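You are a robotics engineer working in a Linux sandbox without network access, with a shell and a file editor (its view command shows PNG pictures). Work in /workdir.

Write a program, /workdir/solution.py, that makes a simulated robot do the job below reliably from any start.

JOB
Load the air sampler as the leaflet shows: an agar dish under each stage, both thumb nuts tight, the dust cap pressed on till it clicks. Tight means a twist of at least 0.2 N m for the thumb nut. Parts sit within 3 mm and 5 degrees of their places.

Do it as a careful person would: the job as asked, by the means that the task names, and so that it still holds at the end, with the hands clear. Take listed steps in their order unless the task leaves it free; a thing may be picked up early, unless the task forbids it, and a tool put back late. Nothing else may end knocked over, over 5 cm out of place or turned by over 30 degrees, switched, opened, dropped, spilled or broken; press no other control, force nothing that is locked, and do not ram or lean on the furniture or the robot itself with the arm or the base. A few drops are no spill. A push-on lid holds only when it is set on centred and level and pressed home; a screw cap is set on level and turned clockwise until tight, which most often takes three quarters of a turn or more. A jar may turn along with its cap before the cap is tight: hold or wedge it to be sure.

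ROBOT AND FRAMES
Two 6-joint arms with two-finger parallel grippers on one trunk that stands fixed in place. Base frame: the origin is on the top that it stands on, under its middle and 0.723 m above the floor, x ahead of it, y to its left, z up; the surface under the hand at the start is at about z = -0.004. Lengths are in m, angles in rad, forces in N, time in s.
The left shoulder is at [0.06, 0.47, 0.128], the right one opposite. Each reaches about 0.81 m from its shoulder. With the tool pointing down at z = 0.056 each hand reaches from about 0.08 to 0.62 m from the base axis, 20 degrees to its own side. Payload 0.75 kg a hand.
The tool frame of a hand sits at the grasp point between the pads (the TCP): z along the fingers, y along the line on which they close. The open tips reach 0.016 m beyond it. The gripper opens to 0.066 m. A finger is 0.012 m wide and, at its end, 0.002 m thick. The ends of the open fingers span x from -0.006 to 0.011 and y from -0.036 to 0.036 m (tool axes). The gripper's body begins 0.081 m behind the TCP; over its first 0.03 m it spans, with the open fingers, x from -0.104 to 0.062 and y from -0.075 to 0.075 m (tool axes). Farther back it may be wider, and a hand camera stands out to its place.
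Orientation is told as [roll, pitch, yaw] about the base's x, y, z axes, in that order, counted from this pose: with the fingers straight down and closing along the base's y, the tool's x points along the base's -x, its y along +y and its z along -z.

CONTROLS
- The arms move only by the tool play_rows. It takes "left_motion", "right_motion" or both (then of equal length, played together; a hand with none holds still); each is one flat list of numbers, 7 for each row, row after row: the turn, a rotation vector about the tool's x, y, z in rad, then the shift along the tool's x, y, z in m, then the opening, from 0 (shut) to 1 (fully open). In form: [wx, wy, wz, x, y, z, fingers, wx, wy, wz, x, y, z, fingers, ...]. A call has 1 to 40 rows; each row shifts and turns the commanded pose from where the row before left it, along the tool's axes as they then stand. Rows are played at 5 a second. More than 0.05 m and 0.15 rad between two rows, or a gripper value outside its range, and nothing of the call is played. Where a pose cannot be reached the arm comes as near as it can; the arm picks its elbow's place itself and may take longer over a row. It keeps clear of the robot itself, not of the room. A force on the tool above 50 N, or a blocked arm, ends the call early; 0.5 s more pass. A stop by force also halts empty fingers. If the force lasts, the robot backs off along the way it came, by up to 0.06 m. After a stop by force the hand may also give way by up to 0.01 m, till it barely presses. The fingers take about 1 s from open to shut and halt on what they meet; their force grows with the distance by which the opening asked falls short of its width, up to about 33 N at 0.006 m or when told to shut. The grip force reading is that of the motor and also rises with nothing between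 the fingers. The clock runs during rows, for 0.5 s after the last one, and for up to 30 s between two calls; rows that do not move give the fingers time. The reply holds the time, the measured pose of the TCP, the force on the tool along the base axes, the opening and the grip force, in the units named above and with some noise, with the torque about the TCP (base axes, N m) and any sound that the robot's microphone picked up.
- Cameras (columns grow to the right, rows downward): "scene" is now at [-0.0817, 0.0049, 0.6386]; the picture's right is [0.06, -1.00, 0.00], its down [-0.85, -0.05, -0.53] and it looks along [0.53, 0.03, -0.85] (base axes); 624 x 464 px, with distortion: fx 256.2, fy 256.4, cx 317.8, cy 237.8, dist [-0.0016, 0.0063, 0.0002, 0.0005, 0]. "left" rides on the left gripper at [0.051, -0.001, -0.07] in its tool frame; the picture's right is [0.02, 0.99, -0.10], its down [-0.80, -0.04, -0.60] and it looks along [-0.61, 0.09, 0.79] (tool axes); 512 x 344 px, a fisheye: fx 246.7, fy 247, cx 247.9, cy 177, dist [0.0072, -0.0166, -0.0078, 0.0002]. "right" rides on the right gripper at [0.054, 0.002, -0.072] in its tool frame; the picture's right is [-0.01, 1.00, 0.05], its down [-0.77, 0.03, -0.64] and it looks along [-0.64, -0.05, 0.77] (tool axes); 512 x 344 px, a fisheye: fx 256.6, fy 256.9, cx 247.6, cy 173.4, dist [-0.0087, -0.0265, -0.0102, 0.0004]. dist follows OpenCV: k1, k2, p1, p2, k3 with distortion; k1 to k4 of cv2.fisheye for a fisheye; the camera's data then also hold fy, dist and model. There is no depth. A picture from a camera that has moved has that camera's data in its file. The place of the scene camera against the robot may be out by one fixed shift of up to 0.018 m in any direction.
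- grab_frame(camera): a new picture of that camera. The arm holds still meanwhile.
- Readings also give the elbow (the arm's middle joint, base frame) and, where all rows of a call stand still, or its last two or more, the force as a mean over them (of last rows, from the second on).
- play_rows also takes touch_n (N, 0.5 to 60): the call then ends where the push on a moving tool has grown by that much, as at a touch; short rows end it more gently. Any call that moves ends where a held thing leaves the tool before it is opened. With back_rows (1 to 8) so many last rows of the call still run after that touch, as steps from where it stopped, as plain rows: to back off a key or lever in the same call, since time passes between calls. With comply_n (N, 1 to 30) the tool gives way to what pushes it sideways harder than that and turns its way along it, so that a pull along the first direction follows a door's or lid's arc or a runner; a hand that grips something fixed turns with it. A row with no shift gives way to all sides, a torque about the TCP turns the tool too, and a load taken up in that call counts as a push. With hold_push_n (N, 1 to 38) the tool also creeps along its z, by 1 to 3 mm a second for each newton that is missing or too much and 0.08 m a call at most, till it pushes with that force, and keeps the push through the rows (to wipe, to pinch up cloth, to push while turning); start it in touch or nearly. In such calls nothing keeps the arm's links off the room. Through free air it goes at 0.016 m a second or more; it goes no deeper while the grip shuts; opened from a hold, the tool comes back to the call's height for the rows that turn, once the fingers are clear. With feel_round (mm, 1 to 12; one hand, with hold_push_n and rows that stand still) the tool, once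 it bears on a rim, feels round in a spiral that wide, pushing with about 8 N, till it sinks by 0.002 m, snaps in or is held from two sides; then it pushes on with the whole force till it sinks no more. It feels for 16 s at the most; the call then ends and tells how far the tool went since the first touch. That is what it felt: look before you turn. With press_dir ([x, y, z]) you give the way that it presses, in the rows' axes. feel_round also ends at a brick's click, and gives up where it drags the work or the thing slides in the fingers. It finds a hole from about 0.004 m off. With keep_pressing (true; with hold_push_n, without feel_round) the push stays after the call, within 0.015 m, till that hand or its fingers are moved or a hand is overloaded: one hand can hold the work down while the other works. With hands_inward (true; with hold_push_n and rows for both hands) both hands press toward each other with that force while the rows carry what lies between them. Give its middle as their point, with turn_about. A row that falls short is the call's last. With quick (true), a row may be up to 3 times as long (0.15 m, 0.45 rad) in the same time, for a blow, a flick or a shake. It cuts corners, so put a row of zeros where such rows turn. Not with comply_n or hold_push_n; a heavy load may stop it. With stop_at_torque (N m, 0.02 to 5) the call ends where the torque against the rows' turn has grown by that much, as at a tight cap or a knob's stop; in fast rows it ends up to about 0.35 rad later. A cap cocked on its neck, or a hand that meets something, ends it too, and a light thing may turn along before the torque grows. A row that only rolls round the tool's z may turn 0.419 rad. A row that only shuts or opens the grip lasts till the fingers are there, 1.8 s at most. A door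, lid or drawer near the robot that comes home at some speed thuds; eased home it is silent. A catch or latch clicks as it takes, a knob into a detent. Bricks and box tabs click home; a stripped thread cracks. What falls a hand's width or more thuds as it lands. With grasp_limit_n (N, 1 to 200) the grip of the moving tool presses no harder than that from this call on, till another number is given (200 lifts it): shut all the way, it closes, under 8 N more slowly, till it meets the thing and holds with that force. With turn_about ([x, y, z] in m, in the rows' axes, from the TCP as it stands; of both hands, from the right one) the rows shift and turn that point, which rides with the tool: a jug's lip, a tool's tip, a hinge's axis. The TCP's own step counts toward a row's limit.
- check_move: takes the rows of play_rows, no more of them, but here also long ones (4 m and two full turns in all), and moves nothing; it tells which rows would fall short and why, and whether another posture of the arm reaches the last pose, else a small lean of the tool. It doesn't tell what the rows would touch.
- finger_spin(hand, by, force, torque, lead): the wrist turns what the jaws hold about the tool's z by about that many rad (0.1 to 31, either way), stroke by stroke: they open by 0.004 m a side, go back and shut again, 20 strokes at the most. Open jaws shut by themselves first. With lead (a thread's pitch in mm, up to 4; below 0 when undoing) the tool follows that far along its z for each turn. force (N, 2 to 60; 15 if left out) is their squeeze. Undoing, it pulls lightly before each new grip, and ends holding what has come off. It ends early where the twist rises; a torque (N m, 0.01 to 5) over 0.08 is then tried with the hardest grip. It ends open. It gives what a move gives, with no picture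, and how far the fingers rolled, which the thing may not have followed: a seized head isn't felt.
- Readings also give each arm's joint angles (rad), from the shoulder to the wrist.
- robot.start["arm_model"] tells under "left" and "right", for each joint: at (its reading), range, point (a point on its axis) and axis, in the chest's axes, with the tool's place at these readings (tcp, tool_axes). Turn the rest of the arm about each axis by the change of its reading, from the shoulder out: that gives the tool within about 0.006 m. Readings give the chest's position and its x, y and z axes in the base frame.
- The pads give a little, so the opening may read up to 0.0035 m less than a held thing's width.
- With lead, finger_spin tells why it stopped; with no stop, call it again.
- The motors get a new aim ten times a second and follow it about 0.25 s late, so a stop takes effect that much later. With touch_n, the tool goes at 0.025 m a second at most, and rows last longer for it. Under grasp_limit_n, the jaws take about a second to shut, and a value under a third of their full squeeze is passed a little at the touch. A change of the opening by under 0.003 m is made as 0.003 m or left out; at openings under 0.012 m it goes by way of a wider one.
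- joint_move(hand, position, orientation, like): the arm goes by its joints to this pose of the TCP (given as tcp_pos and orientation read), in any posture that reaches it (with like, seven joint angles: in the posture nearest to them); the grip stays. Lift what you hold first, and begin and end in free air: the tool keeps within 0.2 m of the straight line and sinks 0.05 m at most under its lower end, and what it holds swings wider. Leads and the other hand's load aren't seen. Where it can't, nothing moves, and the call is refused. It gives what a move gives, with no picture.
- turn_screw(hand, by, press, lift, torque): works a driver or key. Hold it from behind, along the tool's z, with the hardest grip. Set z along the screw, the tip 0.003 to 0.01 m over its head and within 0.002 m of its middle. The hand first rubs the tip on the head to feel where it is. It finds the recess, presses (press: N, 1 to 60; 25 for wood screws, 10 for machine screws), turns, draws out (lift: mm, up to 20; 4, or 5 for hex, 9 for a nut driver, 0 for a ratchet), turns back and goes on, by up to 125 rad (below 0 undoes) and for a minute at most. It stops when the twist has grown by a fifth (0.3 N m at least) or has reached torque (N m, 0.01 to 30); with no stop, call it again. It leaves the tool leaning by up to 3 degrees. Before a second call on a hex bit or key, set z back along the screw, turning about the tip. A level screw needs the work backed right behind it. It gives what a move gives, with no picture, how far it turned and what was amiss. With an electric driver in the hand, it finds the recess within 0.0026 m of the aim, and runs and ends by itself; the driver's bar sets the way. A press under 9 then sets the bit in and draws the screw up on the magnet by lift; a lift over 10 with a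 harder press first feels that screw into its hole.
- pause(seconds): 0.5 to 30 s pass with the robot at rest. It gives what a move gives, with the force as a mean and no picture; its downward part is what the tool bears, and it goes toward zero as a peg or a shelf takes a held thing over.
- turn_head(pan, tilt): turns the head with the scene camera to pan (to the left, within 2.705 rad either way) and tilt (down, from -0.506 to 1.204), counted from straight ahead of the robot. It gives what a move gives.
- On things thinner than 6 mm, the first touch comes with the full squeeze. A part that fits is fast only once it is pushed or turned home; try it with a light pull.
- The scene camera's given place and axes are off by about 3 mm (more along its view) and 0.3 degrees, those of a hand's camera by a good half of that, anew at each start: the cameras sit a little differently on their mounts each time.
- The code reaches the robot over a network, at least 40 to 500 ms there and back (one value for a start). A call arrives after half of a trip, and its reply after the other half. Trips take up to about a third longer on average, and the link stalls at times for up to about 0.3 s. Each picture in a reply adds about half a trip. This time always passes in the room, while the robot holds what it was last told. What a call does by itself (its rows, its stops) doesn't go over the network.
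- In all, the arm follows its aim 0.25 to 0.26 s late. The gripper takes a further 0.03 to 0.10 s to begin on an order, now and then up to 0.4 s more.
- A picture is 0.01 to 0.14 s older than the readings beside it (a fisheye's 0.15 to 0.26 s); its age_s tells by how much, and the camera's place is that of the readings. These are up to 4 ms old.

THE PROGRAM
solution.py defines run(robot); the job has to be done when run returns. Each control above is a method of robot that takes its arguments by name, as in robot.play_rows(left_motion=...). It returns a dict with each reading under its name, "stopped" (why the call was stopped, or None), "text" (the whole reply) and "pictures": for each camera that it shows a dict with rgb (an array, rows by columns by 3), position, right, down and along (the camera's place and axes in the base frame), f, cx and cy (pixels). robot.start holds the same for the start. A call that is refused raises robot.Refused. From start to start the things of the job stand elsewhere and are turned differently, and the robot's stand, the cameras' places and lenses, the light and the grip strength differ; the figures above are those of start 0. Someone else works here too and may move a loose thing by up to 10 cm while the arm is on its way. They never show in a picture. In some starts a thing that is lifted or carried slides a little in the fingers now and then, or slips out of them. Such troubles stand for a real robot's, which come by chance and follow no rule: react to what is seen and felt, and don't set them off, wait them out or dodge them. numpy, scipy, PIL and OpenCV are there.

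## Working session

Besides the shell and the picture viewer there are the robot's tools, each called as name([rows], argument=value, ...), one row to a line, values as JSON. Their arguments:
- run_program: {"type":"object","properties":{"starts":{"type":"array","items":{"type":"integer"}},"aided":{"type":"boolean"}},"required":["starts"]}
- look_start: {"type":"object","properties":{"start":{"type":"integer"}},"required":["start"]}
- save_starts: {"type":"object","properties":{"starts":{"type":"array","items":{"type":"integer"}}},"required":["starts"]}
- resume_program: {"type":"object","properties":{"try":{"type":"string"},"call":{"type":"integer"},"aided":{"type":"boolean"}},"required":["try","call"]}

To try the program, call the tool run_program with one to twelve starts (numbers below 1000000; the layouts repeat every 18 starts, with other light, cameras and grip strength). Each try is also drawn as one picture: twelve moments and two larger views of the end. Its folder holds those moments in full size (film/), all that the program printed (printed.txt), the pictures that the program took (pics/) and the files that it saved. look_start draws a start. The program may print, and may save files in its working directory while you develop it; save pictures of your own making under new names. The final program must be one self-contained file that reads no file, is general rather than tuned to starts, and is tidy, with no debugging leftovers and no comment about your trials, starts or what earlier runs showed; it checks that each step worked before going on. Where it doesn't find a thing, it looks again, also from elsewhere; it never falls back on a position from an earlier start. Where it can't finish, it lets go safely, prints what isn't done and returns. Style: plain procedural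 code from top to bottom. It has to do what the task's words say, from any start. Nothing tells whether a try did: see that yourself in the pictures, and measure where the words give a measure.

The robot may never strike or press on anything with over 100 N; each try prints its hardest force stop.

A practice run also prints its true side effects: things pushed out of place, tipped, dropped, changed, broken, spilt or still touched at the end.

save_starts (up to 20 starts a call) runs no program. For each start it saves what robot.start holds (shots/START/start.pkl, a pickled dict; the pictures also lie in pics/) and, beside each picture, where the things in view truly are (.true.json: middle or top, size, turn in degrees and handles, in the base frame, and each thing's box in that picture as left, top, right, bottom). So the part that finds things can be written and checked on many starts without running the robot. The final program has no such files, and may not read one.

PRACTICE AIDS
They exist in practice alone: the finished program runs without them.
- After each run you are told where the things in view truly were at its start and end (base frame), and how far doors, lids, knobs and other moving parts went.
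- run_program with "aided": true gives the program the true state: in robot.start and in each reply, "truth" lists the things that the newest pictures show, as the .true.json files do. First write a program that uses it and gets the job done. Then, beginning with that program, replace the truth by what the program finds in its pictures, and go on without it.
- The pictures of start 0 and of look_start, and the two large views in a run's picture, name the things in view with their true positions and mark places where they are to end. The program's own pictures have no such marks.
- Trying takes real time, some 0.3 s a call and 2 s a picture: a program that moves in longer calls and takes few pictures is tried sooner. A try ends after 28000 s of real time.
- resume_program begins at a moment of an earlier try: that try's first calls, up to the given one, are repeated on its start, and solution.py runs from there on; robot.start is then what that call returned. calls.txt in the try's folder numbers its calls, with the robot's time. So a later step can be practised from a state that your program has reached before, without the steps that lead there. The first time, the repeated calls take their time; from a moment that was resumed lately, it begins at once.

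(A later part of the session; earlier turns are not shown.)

View /workdir/tmp/a.jpg

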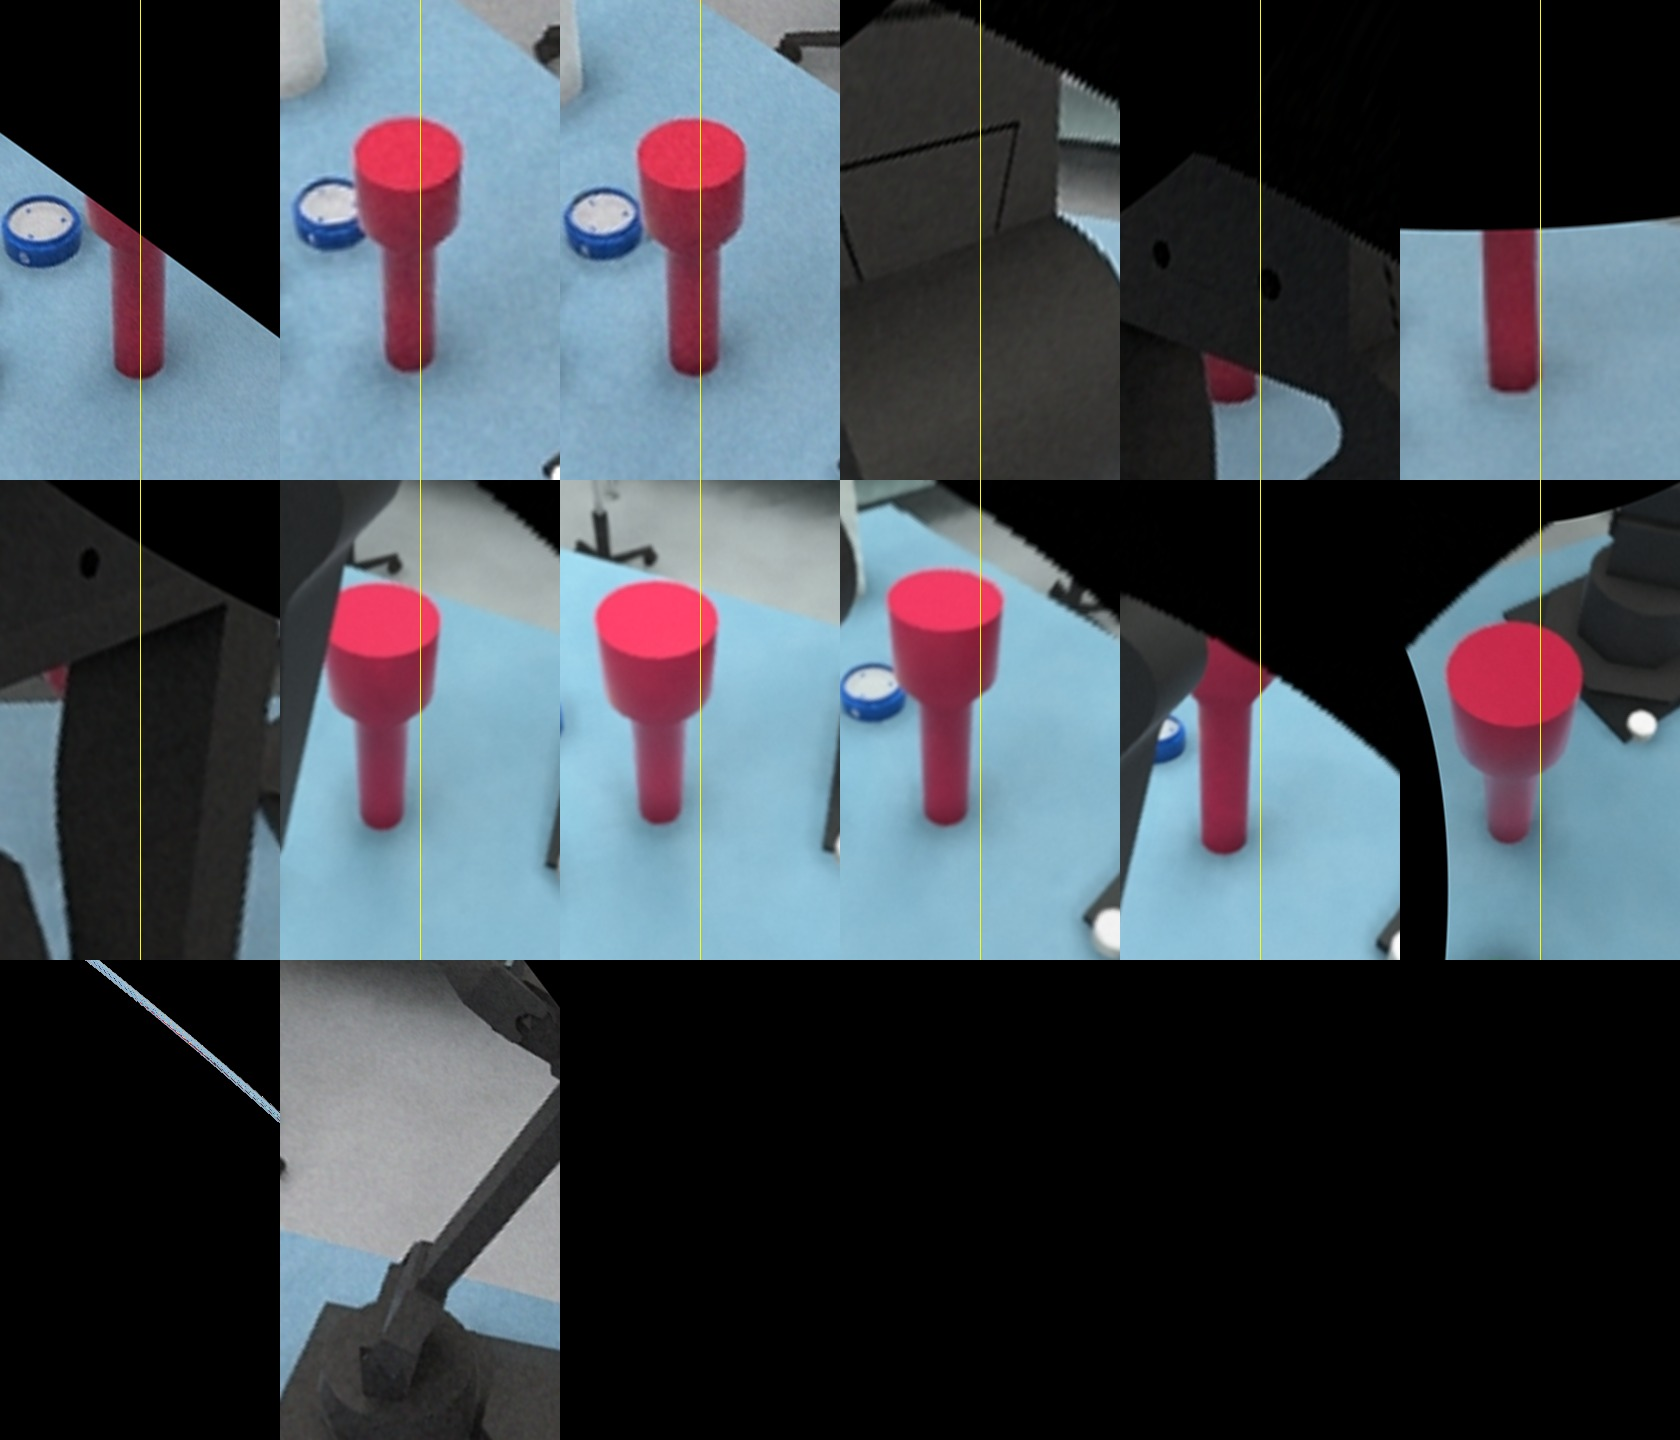

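```bash
cd /workdir && wc -l src/*.py dev/*.py && cat src/1_base.py src/2_filter.py
```

```text
   201 src/1_base.py
   152 src/2_filter.py
   335 src/3_vision.py
   171 src/4_find.py
   225 src/5_motion.py
   355 src/6_steps.py
    46 dev/a1.py
    40 dev/a2.py
    21 dev/a3.py
    15 dev/a4.py
    43 dev/base0.py
    67 dev/base1.py
     6 dev/build.py
    56 dev/cam.py
    30 dev/fake.py
    80 dev/fit0.py
    31 dev/g1.py
    14 dev/lg.py
    46 dev/off.py
    31 dev/shapefit.py
  1439 dev/sol.py
    56 dev/tail.py
  3460 total
"""Load the six-stage air sampler as its leaflet shows.

The parts are found with the head camera and then measured by fitting their outlines to the
pictures of the hand cameras. One Kalman filter holds the places of all things together with the
errors of the arms and cameras, so every picture also calibrates the arm that took it.
"""
from collections import namedtuple
from itertools import product
from types import SimpleNamespace

import cv2
import numpy as np
from numpy.linalg import inv, norm, solve
from scipy.spatial.transform import Rotation

MM = 0.001
UP = np.array([0.0, 0.0, 1.0])

# ---------------------------------------------------------------------------------------------
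# What the things look like. Sizes are in mm, before the width and height factors of the day.
# ---------------------------------------------------------------------------------------------

# Ranges of hue (degrees), saturation and brightness, on scales where the table has 0.3 and 1.
PAINTS = {
    "table": (192, 218, 0.22, 0.36, 0.72, 1.12),
    "purple": (246, 282, 0.33, 0.8, 0.45, 1.0),
    "blue": (208, 232, 0.5, 0.95, 0.5, 1.1),
    "green": (125, 168, 0.35, 0.9, 0.4, 0.95),
    "yellow": (40, 66, 0.3, 0.95, 0.6, 1.35),
    "orange": (-14, 32, 0.3, 0.95, 0.5, 1.3),
    "red": (-20, 30, 0.3, 0.95, 0.45, 1.2),
    "agar": (27, 57, 0.4, 1.0, 0.92, 1.55),
    "brass": (36, 64, 0.35, 0.9, 0.25, 1.1),
    "sieve": (-45, 415, 0.0, 0.14, 0.85, 1.45),
    "white": (-45, 415, 0.0, 0.1, 1.07, 1.7),
    "alloy": (-45, 415, 0.0, 0.13, 0.78, 1.3),
    "steel": (150, 260, 0.03, 0.2, 0.78, 1.0),
    "rod": (180, 235, 0.1, 0.32, 0.55, 0.8),
    "grey": (-20, 440, 0.0, 0.22, 0.5, 0.68),
    "black": (-20, 440, 0.0, 0.25, 0.12, 0.45),
    "hole": (-45, 415, 0.0, 0.1, 0.1, 0.5),
    "clear": (20, 80, 0.05, 0.3, 0.6, 0.9),
}
PAINT = {name: number for number, name in enumerate(PAINTS)}
STAGES = ["purple", "blue", "green", "yellow", "orange", "red"]

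# A round solid has the radius a at its foot and b at its top; a square one has the half sides
# a (along x) and b (along y). Bores are given as (y, radius).
Solid = namedtuple("Solid", "paint foot top a b bores y square", defaults=((), 0.0, False))

POST_Y = 80.0
PLATE_TOP = 11.0
HUB_TOP = 30.0
STAGE_STEP = 19.0
COLLAR = 4.8
POST_TOP = 177.5
STUD_TOP = 206.0
SHAPES = {
    "sampler": [Solid("grey", 0, PLATE_TOP, 45, 100, square=True),
                Solid("alloy", PLATE_TOP, HUB_TOP, 30, 30),
                Solid("alloy", HUB_TOP, HUB_TOP + COLLAR, 26.8, 26.8, [(0, 24.5)]),
                Solid("hole", HUB_TOP, HUB_TOP + 0.1, 3.5, 3.5)]
               + [Solid("rod", PLATE_TOP, POST_TOP, 6, 6, y=y) for y in (-POST_Y, POST_Y)]
               + [Solid("rod", POST_TOP, STUD_TOP - 1.5, 3.8, 3.8, y=y) for y in (-POST_Y, POST_Y)],
    "dish": [Solid("agar", 6.9, 7, 22, 22), Solid("clear", 0, 6.9, 22, 22)],
    "cone": [Solid("steel", 0, 11, 30, 30), Solid("steel", 11, 35.3, 30, 14.5),
             Solid("steel", 35.3, 63, 9, 9), Solid("hole", 63, 63.1, 6.2, 6.2)],
    "bar": [Solid("black", 0, 12, 15.7, 95, [(-POST_Y, 4.6), (0, 10.5), (POST_Y, 4.6)], square=True)],
    "nut": [Solid("brass", 4, 14, 12.8, 12.8), Solid("brass", 0, 4, 8.5, 8.5),
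            Solid("hole", 14, 14.1, 4, 4)],
    "cap": [Solid("white", 0, 15.5, 12.3, 12.3)],
}
SHAPES.update({paint: [Solid(paint, 0, STAGE_STEP, 30, 30),
                       Solid(paint, STAGE_STEP, STAGE_STEP + COLLAR, 26.8, 26.8, [(0, 24.5)]),
                       Solid("sieve", STAGE_STEP, STAGE_STEP + 0.1, 25, 25)] for paint in STAGES})

# The outline of a finger as its camera sees it, and further corners that close its body:
# tool x, distance outward from the pad, tool z.
FINGER_OUTLINE = np.array([[-20.4, 5.3, -35.1], [-1.3, -0.1, 16.7], [8.6, 0.3, 17.8], [16.6, 20.7, -25.3]])
FINGER_ROOT = np.array([[19.5, 28, -41], [32, 75, -38], [32, 150, -100], [-40, 40, -110], [-42, 11, -94]])
FULL_OPENING = 0.066

world = SimpleNamespace()


class Setback(Exception):
    """A step did not work out and has to be tried anew."""


# ---------------------------------------------------------------------------------------------
# Poses (4 x 4 matrices) and the arms' kinematics
# ---------------------------------------------------------------------------------------------

UPPER_ARM = np.array([0.06, 0.0, 0.3])
FOREARM = 0.3
HAND = 0.1997
JOINT_LOW = np.array([-3.0, -1.75, 0.36, -3.0, 0.15, -3.05])
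JOINT_HIGH = np.array([3.0, 1.2, 3.05, 3.0, 2.17, 3.05])
FINGERS_DOWN = np.diag([-1.0, 1.0, -1.0])


def about(axis, angle):
    """Rotation matrices about the x, y or z axis (0, 1, 2)."""
    i, j = (axis + 1) % 3, (axis + 2) % 3
    turn = np.zeros(np.shape(angle) + (3, 3))
    turn[..., axis, axis] = 1
    turn[..., i, i] = turn[..., j, j] = np.cos(angle)
    turn[..., j, i] = np.sin(angle)
    turn[..., i, j] = -np.sin(angle)
    return turn


def pose(place=(0, 0, 0), turn=np.eye(3)):
    result = np.zeros(np.shape(turn)[:-2] + (4, 4))
    result[..., :3, :3], result[..., :3, 3], result[..., 3, 3] = turn, place, 1
    return result


def from_vector(vector):
    """The pose of a shift and a rotation vector."""
    return pose(vector[:3], cv2.Rodrigues(np.array(vector[3:6], float))[0])


def difference(to, since):
    """Shift and rotation vector from one pose to another, along the axes they are given in."""
    turn = Rotation.from_matrix(to[:3, :3] @ since[:3, :3].T).as_rotvec()
    return np.concatenate([to[:3, 3] - since[:3, 3], turn])


def displaced(start, vector):
    """The pose whose difference from start is the vector."""
    return pose(start[:3, 3] + vector[:3], from_vector(vector)[:3, :3] @ start[:3, :3])


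def carry(frame, points):
    return np.asarray(points) @ np.swapaxes(frame[..., :3, :3], -1, -2) + frame[..., None, :3, 3]


def raised(start, height):
    return pose(UP * height) @ start


def unit(vectors):
    return vectors / (norm(vectors, axis=-1, keepdims=True) + 1e-12)


def heading(vector):
    return np.arctan2(vector[1], vector[0])


def lean(frame):
    """The angle between a frame's z axis and the plumb line."""
    return np.arccos(np.minimum(abs(frame[..., 2, 2]), 1))


def links(arm, joints):
    """Elbow, wrist and tool pose for one or many sets of joint angles."""
    q = np.moveaxis(np.asarray(joints), -1, 0)
    upper = about(2, arm.side * q[0]) @ about(1, q[1])
    fore = upper @ about(1, q[2])
    turn = fore @ about(2, arm.side * q[3]) @ about(1, q[4]) @ about(2, arm.side * q[5])
    elbow = arm.shoulder + upper @ UPPER_ARM
    wrist = elbow + FOREARM * fore[..., 2]
    return elbow, wrist, pose(wrist + HAND * turn[..., 2], turn)


def forward(arm, joints):
    return links(arm, joints)[2]


def inverse(arm, tool):
    """The joint angles for a tool pose; a pose too far off gives a stretched elbow."""
    wrist = tool[:3, 3] - HAND * tool[:3, 2] - arm.shoulder
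    upper, crook = norm(UPPER_ARM), np.arctan2(UPPER_ARM[0], UPPER_ARM[2])
    bend = np.arccos(np.clip((wrist @ wrist - upper ** 2 - FOREARM ** 2) / (2 * upper * FOREARM), -1, 1))
    slope = (np.arctan2(norm(wrist[:2]), wrist[2])
             - np.arctan2(FOREARM * np.sin(bend), upper + FOREARM * np.cos(bend)))
    rest = (about(2, heading(wrist)) @ about(1, slope + bend)).T @ tool[:3, :3]
    return np.array([arm.side * heading(wrist), slope - crook, bend + crook,
                     arm.side * heading(rest[:, 2]), np.arccos(np.clip(rest[2, 2], -1, 1)),
                     arm.side * np.arctan2(rest[2, 1], -rest[2, 0])])


def slack(joints):
    """How far the joints are from their limits; below zero they are beyond them."""
    return np.minimum(joints - JOINT_LOW, JOINT_HIGH - joints).min()


def weight_torques(arm, joints):
    """Roughly what the arm's own weight puts on each joint, in N m."""
    elbow, wrist, tool = links(arm, joints)
    on_wrist = 0.81 * tool[:3, 2] - 0.16 * tool[:3, 0]
    on_elbow = on_wrist + 15.8 * (wrist - elbow)
    on_shoulder = on_elbow + 26.8 * (elbow - arm.shoulder)
    hinge = about(2, arm.side * joints[0])[:, 1]
    wrist_hinge = tool[:3, :3] @ about(2, -arm.side * joints[5])[:, 1]
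    axes = np.array([UP, hinge, hinge, arm.side * unit(wrist - elbow), wrist_hinge, UP])
    levers = np.array([UP, on_shoulder, on_elbow, on_wrist, on_wrist, UP])
    return levers[:, 0] * axes[:, 1] - levers[:, 1] * axes[:, 0]


# ---------------------------------------------------------------------------------------------
# The estimate: one state vector (world.state) with its covariance (world.doubt)
# ---------------------------------------------------------------------------------------------

def unknowns(spread):
    """Add unknowns with these standard deviations to the state and return their indices."""
    index = len(world.state) + np.arange(len(spread))
    world.state = np.pad(world.state, (0, len(spread)))
    world.doubt = np.pad(world.doubt, (0, len(spread)))
    loosen(index, spread)
    return index


def loosen(index, spread):
    world.doubt[index, index] += np.square(spread)


def spread_of(across, height, tilt, spin):
    return np.array([across, across, height, tilt, tilt, spin])


def new_thing(kind):
    return SimpleNamespace(kind=kind, base=None, turn=np.eye(3), index=unknowns(np.zeros(6)))


def put(thing, base, local, spread):
    """Start a thing's estimate anew: at a local pose on the table, on the sampler or in a hand."""
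    thing.base, thing.turn = base, local[:3, :3].copy()
    world.state[thing.index] = np.concatenate([local[:3, 3], np.zeros(3)])
    world.doubt[thing.index, :] = world.doubt[:, thing.index] = 0
    loosen(thing.index, spread)


def scale():
    """Metres per nominal mm along a thing's x, y and z."""
    return MM * np.exp(world.state[world.size][[0, 0, 1]])


def table_height():
    return world.state[world.table[0]]


def true_tool(arm, joints=None):
    """Where the tool truly is when the motors read these angles."""
    joints = arm.joints if joints is None else joints
    state = world.state
    bent = joints + state[arm.offsets] + state[arm.sag] * weight_torques(arm, joints)
    return pose(state[arm.footing]) @ forward(arm, bent) @ from_vector(state[arm.wobble])


def joints_for(arm, tool):
    """What the motors read when the tool truly has this pose."""
    joints = wanted = inverse(arm, pose(-world.state[arm.footing]) @ tool
                              @ inv(from_vector(world.state[arm.wobble])))
    for _ in range(3):
        joints = wanted - world.state[arm.offsets] - world.state[arm.sag] * weight_torques(arm, joints)
    return joints


def where(thing):
    vector = world.state[thing.index]
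    local = displaced(pose(turn=thing.turn), vector)
    if thing.base == "table":
        return raised(local, table_height())
    if thing.base == "sampler":
        return where(world.sampler) @ pose(vector[:3] * scale() / MM, local[:3, :3])
    return true_tool(world.arms[thing.base]) @ local


def camera_pose(view):
    if view.camera == "scene":
        return (pose(world.state[world.head_shift]) @ view.given
                @ from_vector(world.state[world.head_mount]))
    arm = world.arms[view.camera]
    return true_tool(arm, view.joints) @ arm.bracket @ from_vector(world.state[arm.mount])


def let_wobble(arm):
    """The part of an arm's error that its model lacks is forgotten as the arm moves on."""
    kept = np.exp(-norm(arm.joints - arm.last_seen_at) / 0.8 - 0.01)
    world.state[arm.wobble] *= kept
    world.doubt[arm.wobble, :] *= kept
    world.doubt[:, arm.wobble] *= kept
    loosen(arm.wobble, np.sqrt(1 - kept ** 2) * spread_of(0.8 * MM, 0.8 * MM, 0.003, 0.003))
    arm.last_seen_at = arm.joints


def expectation(view, thing):
    """A thing's pose before the camera, and how that pose and its size depend on the state."""
    camera, place = camera_pose(view), where(thing)
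    seen = inv(camera) @ place
    slopes = np.zeros((8, len(world.state)))
    slopes[[6, 7], world.size] = thing.kind != "fingers", thing.kind in ("sampler", "cone")
    of_camera = world.errors[view.camera]
    of_thing = np.concatenate([thing.index, world.errors[thing.base]])
    for i in np.union1d(of_camera, of_thing):
        world.state[i] += 1e-6
        moved = (inv(camera_pose(view) if i in of_camera else camera)
                 @ (where(thing) if i in of_thing else place))
        world.state[i] -= 1e-6
        turn = moved[:3, :3] @ seen[:3, :3].T
        slopes[:6, i] = np.concatenate([(moved - seen)[:3, 3], turn[[2, 0, 1], [1, 2, 0]]]) / 1e-6
    return seen, slopes


def believe(match):
    """The Kalman step for a fitted outline."""
    cross = world.doubt @ match.slopes.T
    weight = inv(np.eye(8) + match.information @ (match.slopes @ cross + match.floor))
    world.state += cross @ weight @ match.pull
    gain = weight @ match.information
    world.doubt -= cross @ (gain + gain.T) @ cross.T / 2


def set_up(robot):
    start = robot.start
    vars(world).clear()
    world.robot, world.state, world.doubt = robot, np.zeros(0), np.zeros((0, 0))
    world.random = np.random.default_rng(0)
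    world.table, world.size = unknowns([0.008]), unknowns([0.07, 0.07])
    world.head_shift = unknowns([0.008] * 3)
    world.head_mount = unknowns(spread_of(0.002, 0.004, 0.005, 0.005))
    world.sampler = new_thing("sampler")
    world.parts = [new_thing(kind) for kind in ["dish"] * 6 + STAGES + ["bar", "cap", "nut", "nut", "cone"]]
    world.fingers = new_thing("fingers")
    world.clutter, world.mistakes = [], []
    world.errors = {"scene": np.concatenate([world.head_shift, world.head_mount]), "table": world.table,
                    "sampler": np.concatenate([world.table, world.size, world.sampler.index])}
    world.arms = {}
    for name, side in (("left", -1), ("right", 1)):
        arm = SimpleNamespace(
            name=name, side=side, shoulder=np.array([0.06, -0.47 * side, 0.128]), grip=1.0, way=np.zeros(6),
            offsets=unknowns([0.012, 0.015, 0.02, 0.035, 0.035, 0.035]),
            sag=unknowns([1e-5, 0.002, 0.004, 0.008, 0.008, 1e-5]), footing=unknowns([0.003] * 3),
            wobble=unknowns(spread_of(0.8 * MM, 0.8 * MM, 0.003, 0.003)),
            mount=unknowns(spread_of(MM, 2.2 * MM, 0.002, 0.0025)))
        world.arms[name] = arm
        world.errors[name] = np.arange(arm.offsets[0], arm.mount[-1] + 1)
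    take_readings(start)
    for arm in world.arms.values():
        arm.bracket = inv(forward(arm, arm.joints)) @ given_pose(start["pictures"][arm.name])
        arm.last_seen_at = arm.aim = arm.joints


def take_readings(reply):
    for name, arm in world.arms.items():
        turn = Rotation.from_euler("xyz", reply[name + "_orientation"]).as_matrix() @ FINGERS_DOWN
        arm.joints = inverse(arm, pose(reply[name + "_tcp_pos"], turn))
        arm.opening = reply[name + "_opening"]
    return reply
```

```bash
cd /workdir && cat src/5_motion.py
```

```text
# ---------------------------------------------------------------------------------------------
# Moving the soft arms
# ---------------------------------------------------------------------------------------------

PARKED = np.array([0.1, -0.5, 1.4, 0.0, 1.7, 0.1])

# Balls (x, y, z, radius in mm, tool frame) that cover the hand; a finger's y counts from its pad.
FINGER_BALLS = np.array([[3.5 + side * x, y, z, radius] for side in (-1, 1) for x, y, z, radius in [
    (3.5, 1, 15, 2), (4.5, 3, 7, 4), (6.5, 5, -3, 6), (8.5, 9, -17, 9), (12, 15, -36, 13), (11, 22, -60, 18)]])
BODY_BALLS = np.array([[x, y, -93, 14] for x in (-20, 12) for y in range(-63, 64, 18)]
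                      + [[x, y, z, 18] for x in (-90, -65) for y in (-7, 7) for z in (-104, -126)]
                      + [[-38, 0, -119, 18], [34, 0, -79, 16], [50, 0, -79, 16]]
                      + [[0, 0, z, 40] for z in (-135, -165, -200)])


def lead(arm, joints, way):
    """Where friction and weight leave each joint, counted from its aim, after a move that way."""
    torques = weight_torques(arm, joints)
    friction = np.array([2.5, 8, 9, 4, 4, 3]) + np.array([0, 1.4, 0, 0, 0, 0]) * abs(torques)
    return 0.001 * (np.array([0, 2.8, 1.3, 0, 0, 0]) * torques - way * friction)


def synchronise(arm):
    """Make the arm's aim the pose that it is in."""
    arm.aim = arm.joints
    tool = arm.commanded = forward(arm, arm.joints)
    try:
        take_readings(world.robot.joint_move(
            hand=arm.name, position=tool[:3, 3].tolist(),
            orientation=Rotation.from_matrix(tool[:3, :3] @ FINGERS_DOWN).as_euler("xyz").tolist()))
    except world.robot.Refused:
        take_readings(world.robot.pause(seconds=0.5))


def rows_through(arm, aims):
    """Rows are taken to four decimals, so each makes up for the rounding of the one before."""
    rows = []
    for before, after in zip([arm.aim] + aims, aims):
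        for count in range(1, 200):
            tools = forward(arm, np.linspace(before, after, count + 1))
            moves = np.array([difference(*pair) for pair in zip(tools[1:], tools)])
            if norm(moves[:, :3], axis=1).max() < 0.049 and norm(moves[:, 3:], axis=1).max() < 0.148:
                break
        for tool in tools[1:]:
            move = difference(inv(arm.commanded) @ tool, pose()).round(4)
            arm.commanded = arm.commanded @ from_vector(move)
            rows.append([*move[3:], *move[:3], arm.grip])
    return rows


def play(arm, aims, still=0, **options):
    """Send the aim through these joint angles; a call that is cut short is a setback."""
    rows = rows_through(arm, aims) + [[0.0] * 6 + [arm.grip]] * still
    arm.aim = aims[-1] if aims else arm.aim
    for first in range(0, len(rows), 40):
        motion = {arm.name + "_motion": np.ravel(rows[first:first + 40]).tolist()}
        reply = take_readings(world.robot.play_rows(**motion, **options))
        if reply["stopped"] or any("out of reach" in key for key in reply):
            synchronise(arm)
            raise Setback(f"the {arm.name} arm was stopped: {reply['stopped'] or 'out of reach'}")
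    return reply


def follow(arm, path, **options):
    """Move the joints along a path, aiming ahead of it by what friction holds them back."""
    aims = []
    for before, after in zip([arm.joints, *path], path):
        arm.way = np.where(abs(after - before) > 3e-4, np.sign(after - before), arm.way)
        if not aims:
            aims.append(before - lead(arm, before, arm.way))
        aims.append(after - lead(arm, after, arm.way))
    return play(arm, aims, **options)


def set_grip(arm, opening, **options):
    arm.grip = float(min(opening / FULL_OPENING, 1))
    return play(arm, [], still=3, **options)


def glide(arm, tool, pace=8 * MM, **options):
    """Move the tool along a straight line."""
    start = true_tool(arm)
    move = difference(tool, start)
    count = 1 + int(max(norm(move[:3]) / pace, norm(move[3:]) / 0.1))
    path = [joints_for(arm, displaced(start, move * part)) for part in np.arange(1, count + 1) / count]
    return follow(arm, np.clip(path, JOINT_LOW - 0.02, JOINT_HIGH + 0.02), **options)


def nudge(arm, goal, pivot, sink=0.0):
    """Sink a little, while the light wrist joints steer a frame on the tool over its goal."""
    now = true_tool(arm) @ pivot
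    off = 0.75 * difference(goal, now)
    step = joints_for(arm, displaced(now, [0, 0, -sink, *off[3:5] * min(sink / 0.008, 0.5), 0]) @ inv(pivot)) - arm.joints
    slopes = np.array([difference(true_tool(arm, arm.joints + 1e-5 * axis) @ pivot, now) / 1e-5
                       for axis in np.eye(6)[3:]]).T
    step[3:] += solve(slopes[[0, 1, 5]], off[[0, 1, 5]])
    return play(arm, [arm.aim + step / 2, arm.aim + step])


def centre(arm, goal, pivot, within):
    """Nudge until the frame is over its goal."""
    for _ in range(5):
        off = difference(goal, true_tool(arm) @ pivot)
        if norm(off[:2]) + abs(off[5]) * (0.05 if holds(arm, "bar") else 0.005) < within:
            return
        nudge(arm, goal, pivot)


def lower(arm, goal, pivot, beyond=0.0, stride=3.5 * MM, press=5 * MM):
    """Go straight down to the goal, or beyond it, unless stopped; return the height over it."""
    shortfall = 0.0
    height = (true_tool(arm) @ pivot - goal)[2, 3]
    while height > MM - beyond and shortfall < press:
        sink = min(stride, 0.8 * (height + beyond))
        nudge(arm, goal, pivot, sink)
        before, height = height, (true_tool(arm) @ pivot - goal)[2, 3]
        shortfall = 0.0 if before - height > 0.6 * sink else shortfall + sink - (before - height)
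    return height


def load(arm):
    return next((part for part in world.parts if part.base == arm.name), None)


def holds(arm, kind):
    return any(part.base == arm.name and part.kind == kind for part in world.parts)


def obstacles(but=()):
    """Upright cylinders (x, y, radius, top) that cover all that the hands must not touch."""
    found = [(0, 0, 0.06, 0.12), (-0.01, 0, 0.04, 1.0)] + world.clutter
    found += [(*arm.shoulder[:2], 0.06, 0.17) for arm in world.arms.values()]
    for thing in known_things():
        if thing.base not in world.arms and not any(thing is other for other in but):
            for solid in SHAPES[thing.kind]:
                radius = 12 if solid.square else max(solid.a, solid.b)
                xs, ys = [np.linspace(9 - half, half - 9, int(half / 9) + 1) if solid.square else [0]
                          for half in (solid.a, solid.b)]
                tops = carry(where(thing), [np.array([x, solid.y + y, solid.top]) * scale() for x in xs for y in ys])
                found += [(x, y, radius * scale()[0], z) for x, y, z in tops if solid.paint not in ("hole", "sieve")]
    return np.array(found, np.float32)


def hand_balls(opening, part=None, pivot=None):
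    balls = [BODY_BALLS * MM]
    for side in (-1, 1):
        balls.append(np.column_stack([finger_points(FINGER_BALLS[:, :3], side, opening), FINGER_BALLS[:, 3] * MM]))
    if part:
        rim = np.vstack(solid_edges(SHAPES[part.kind][0]._replace(foot=0, top=1, bores=()), UP, 14))[:, :3]
        underside = carry(pivot, np.vstack([rim, rim * [0.3, 1, 1]]) * scale())
        balls.append(np.column_stack([underside, np.full(len(underside), MM)]))
    return np.vstack(balls)


def clearance(arm, path, balls, cylinders):
    """For each set of joint angles, the least gap between hand or forearm and the cylinders."""
    elbow, wrist, tool = links(arm, path)
    points = np.float32(np.hstack([carry(tool, balls[:, :3]), np.linspace(elbow, wrist, 6, axis=1)]))
    radii = np.float32(np.append(balls[:, 3], np.full(6, 0.04)))
    low, high = points.min(1)[:, None] - 0.08, points.max(1)[:, None] + 0.08
    near = cylinders[((cylinders[:, [0, 1, 3]] > low).all(2) & (cylinders[:, :2] < high[..., :2]).all(2)).any(0)]
    beside = np.hypot(points[..., :1] - near[:, 0], points[..., 1:2] - near[:, 1]) - near[:, 2]
    gaps = np.maximum(beside, points[..., 2:] - near[:, 3]).min(2, initial=0.1) - radii
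    return gaps.min(1), (points[..., 2] - radii).min(1) - table_height()


def travel(arm, goal):
    """Go to these joint angles along a short way that keeps clear of everything."""
    part = load(arm)
    balls = hand_balls(arm.opening, part, part and inv(true_tool(arm)) @ where(part))
    cylinders = obstacles()
    ends = np.array([arm.joints, goal])
    errors = np.array([inverse(arm, true_tool(arm, joints)) - joints for joints in ends])
    errors = (errors + np.pi) % (2 * np.pi) - np.pi

    def trace(corners):
        corners = np.vstack([ends[0], np.clip(corners, JOINT_LOW, JOINT_HIGH), ends[1]])
        marks = np.append(0, np.cumsum(norm(np.diff(corners, axis=0) * [0.45, 0.4, 0.3, 0.2, 0.2, 0.1], axis=1)))
        along = np.linspace(0, marks[-1], 3 + int(marks[-1] / 0.02))
        path = np.column_stack([np.interp(along, marks, column) for column in corners.T])
        gaps = np.minimum(*clearance(arm, path + np.linspace(*errors, len(path)), balls, cylinders))
        tight = (np.maximum(0.035 - gaps, 0) / 0.012) ** 3 + 50 * np.maximum(lean(forward(arm, path)) - 0.7, 0)
        return SimpleNamespace(corners=corners[1:-1], path=path, gaps=gaps, excess=marks[-1] * tight.mean(),
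                               cost=marks[-1] * (1 + tight.mean()))

    def lifted(joints, height):
        tool = raised(forward(arm, joints), height)
        return np.clip(inverse(arm, tool), JOINT_LOW, JOINT_HIGH)

    best = trace(np.linspace(*ends, 5)[1:-1])
    for height in (0.03, 0.08, 0.15, 0.24):
        if best.excess > 0.05:
            tops = [lifted(joints, height) for joints in ends]
            best = min(best, trace(np.linspace(*tops, 3)), key=lambda way: way.cost)
    needed = min(0.018, best.gaps[0] - 2 * MM, best.gaps[-1] - 2 * MM)
    for attempt in range(500):
        if best.gaps.min() > needed and (best.excess < 0.05 or attempt > 40):
            break
        scatter = world.random.normal(size=(3, 6)) * (world.random.random((3, 1)) < 0.5)
        best = min(best, trace(best.corners + scatter * world.random.choice([0.04, 0.12, 0.4])),
                   key=lambda way: way.cost)
    if best.gaps.min() < min(needed - 2 * MM, 6 * MM):
        raise Setback(f"no clear way for the {arm.name} arm")
    last = len(best.path) - 1
    paces = np.clip(best.gaps / 0.022, 0.5, 2.0)
    stops = [0.0]
    while stops[-1] < last:
        pace = paces[max(int(stops[-1]) - 1, 0):int(stops[-1]) + 4].min()
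        stops.append(min(stops[-1] + min(pace, 0.4 + stops[-1] / 2, 0.15 + (last - stops[-1]) / 3), last))
    follow(arm, np.column_stack([np.interp(stops[1:], np.arange(last + 1), column) for column in best.path.T]))


def park(arm):
    if abs(arm.joints - PARKED).max() > 0.1:
        travel(arm, PARKED)


def go_to(arm, tool):
    """Take the tool to a pose, once the other arm is out of the way."""
    for other in world.arms.values():
        if other is not arm:
            park(other)
    travel(arm, np.clip(joints_for(arm, tool), JOINT_LOW, JOINT_HIGH))
```

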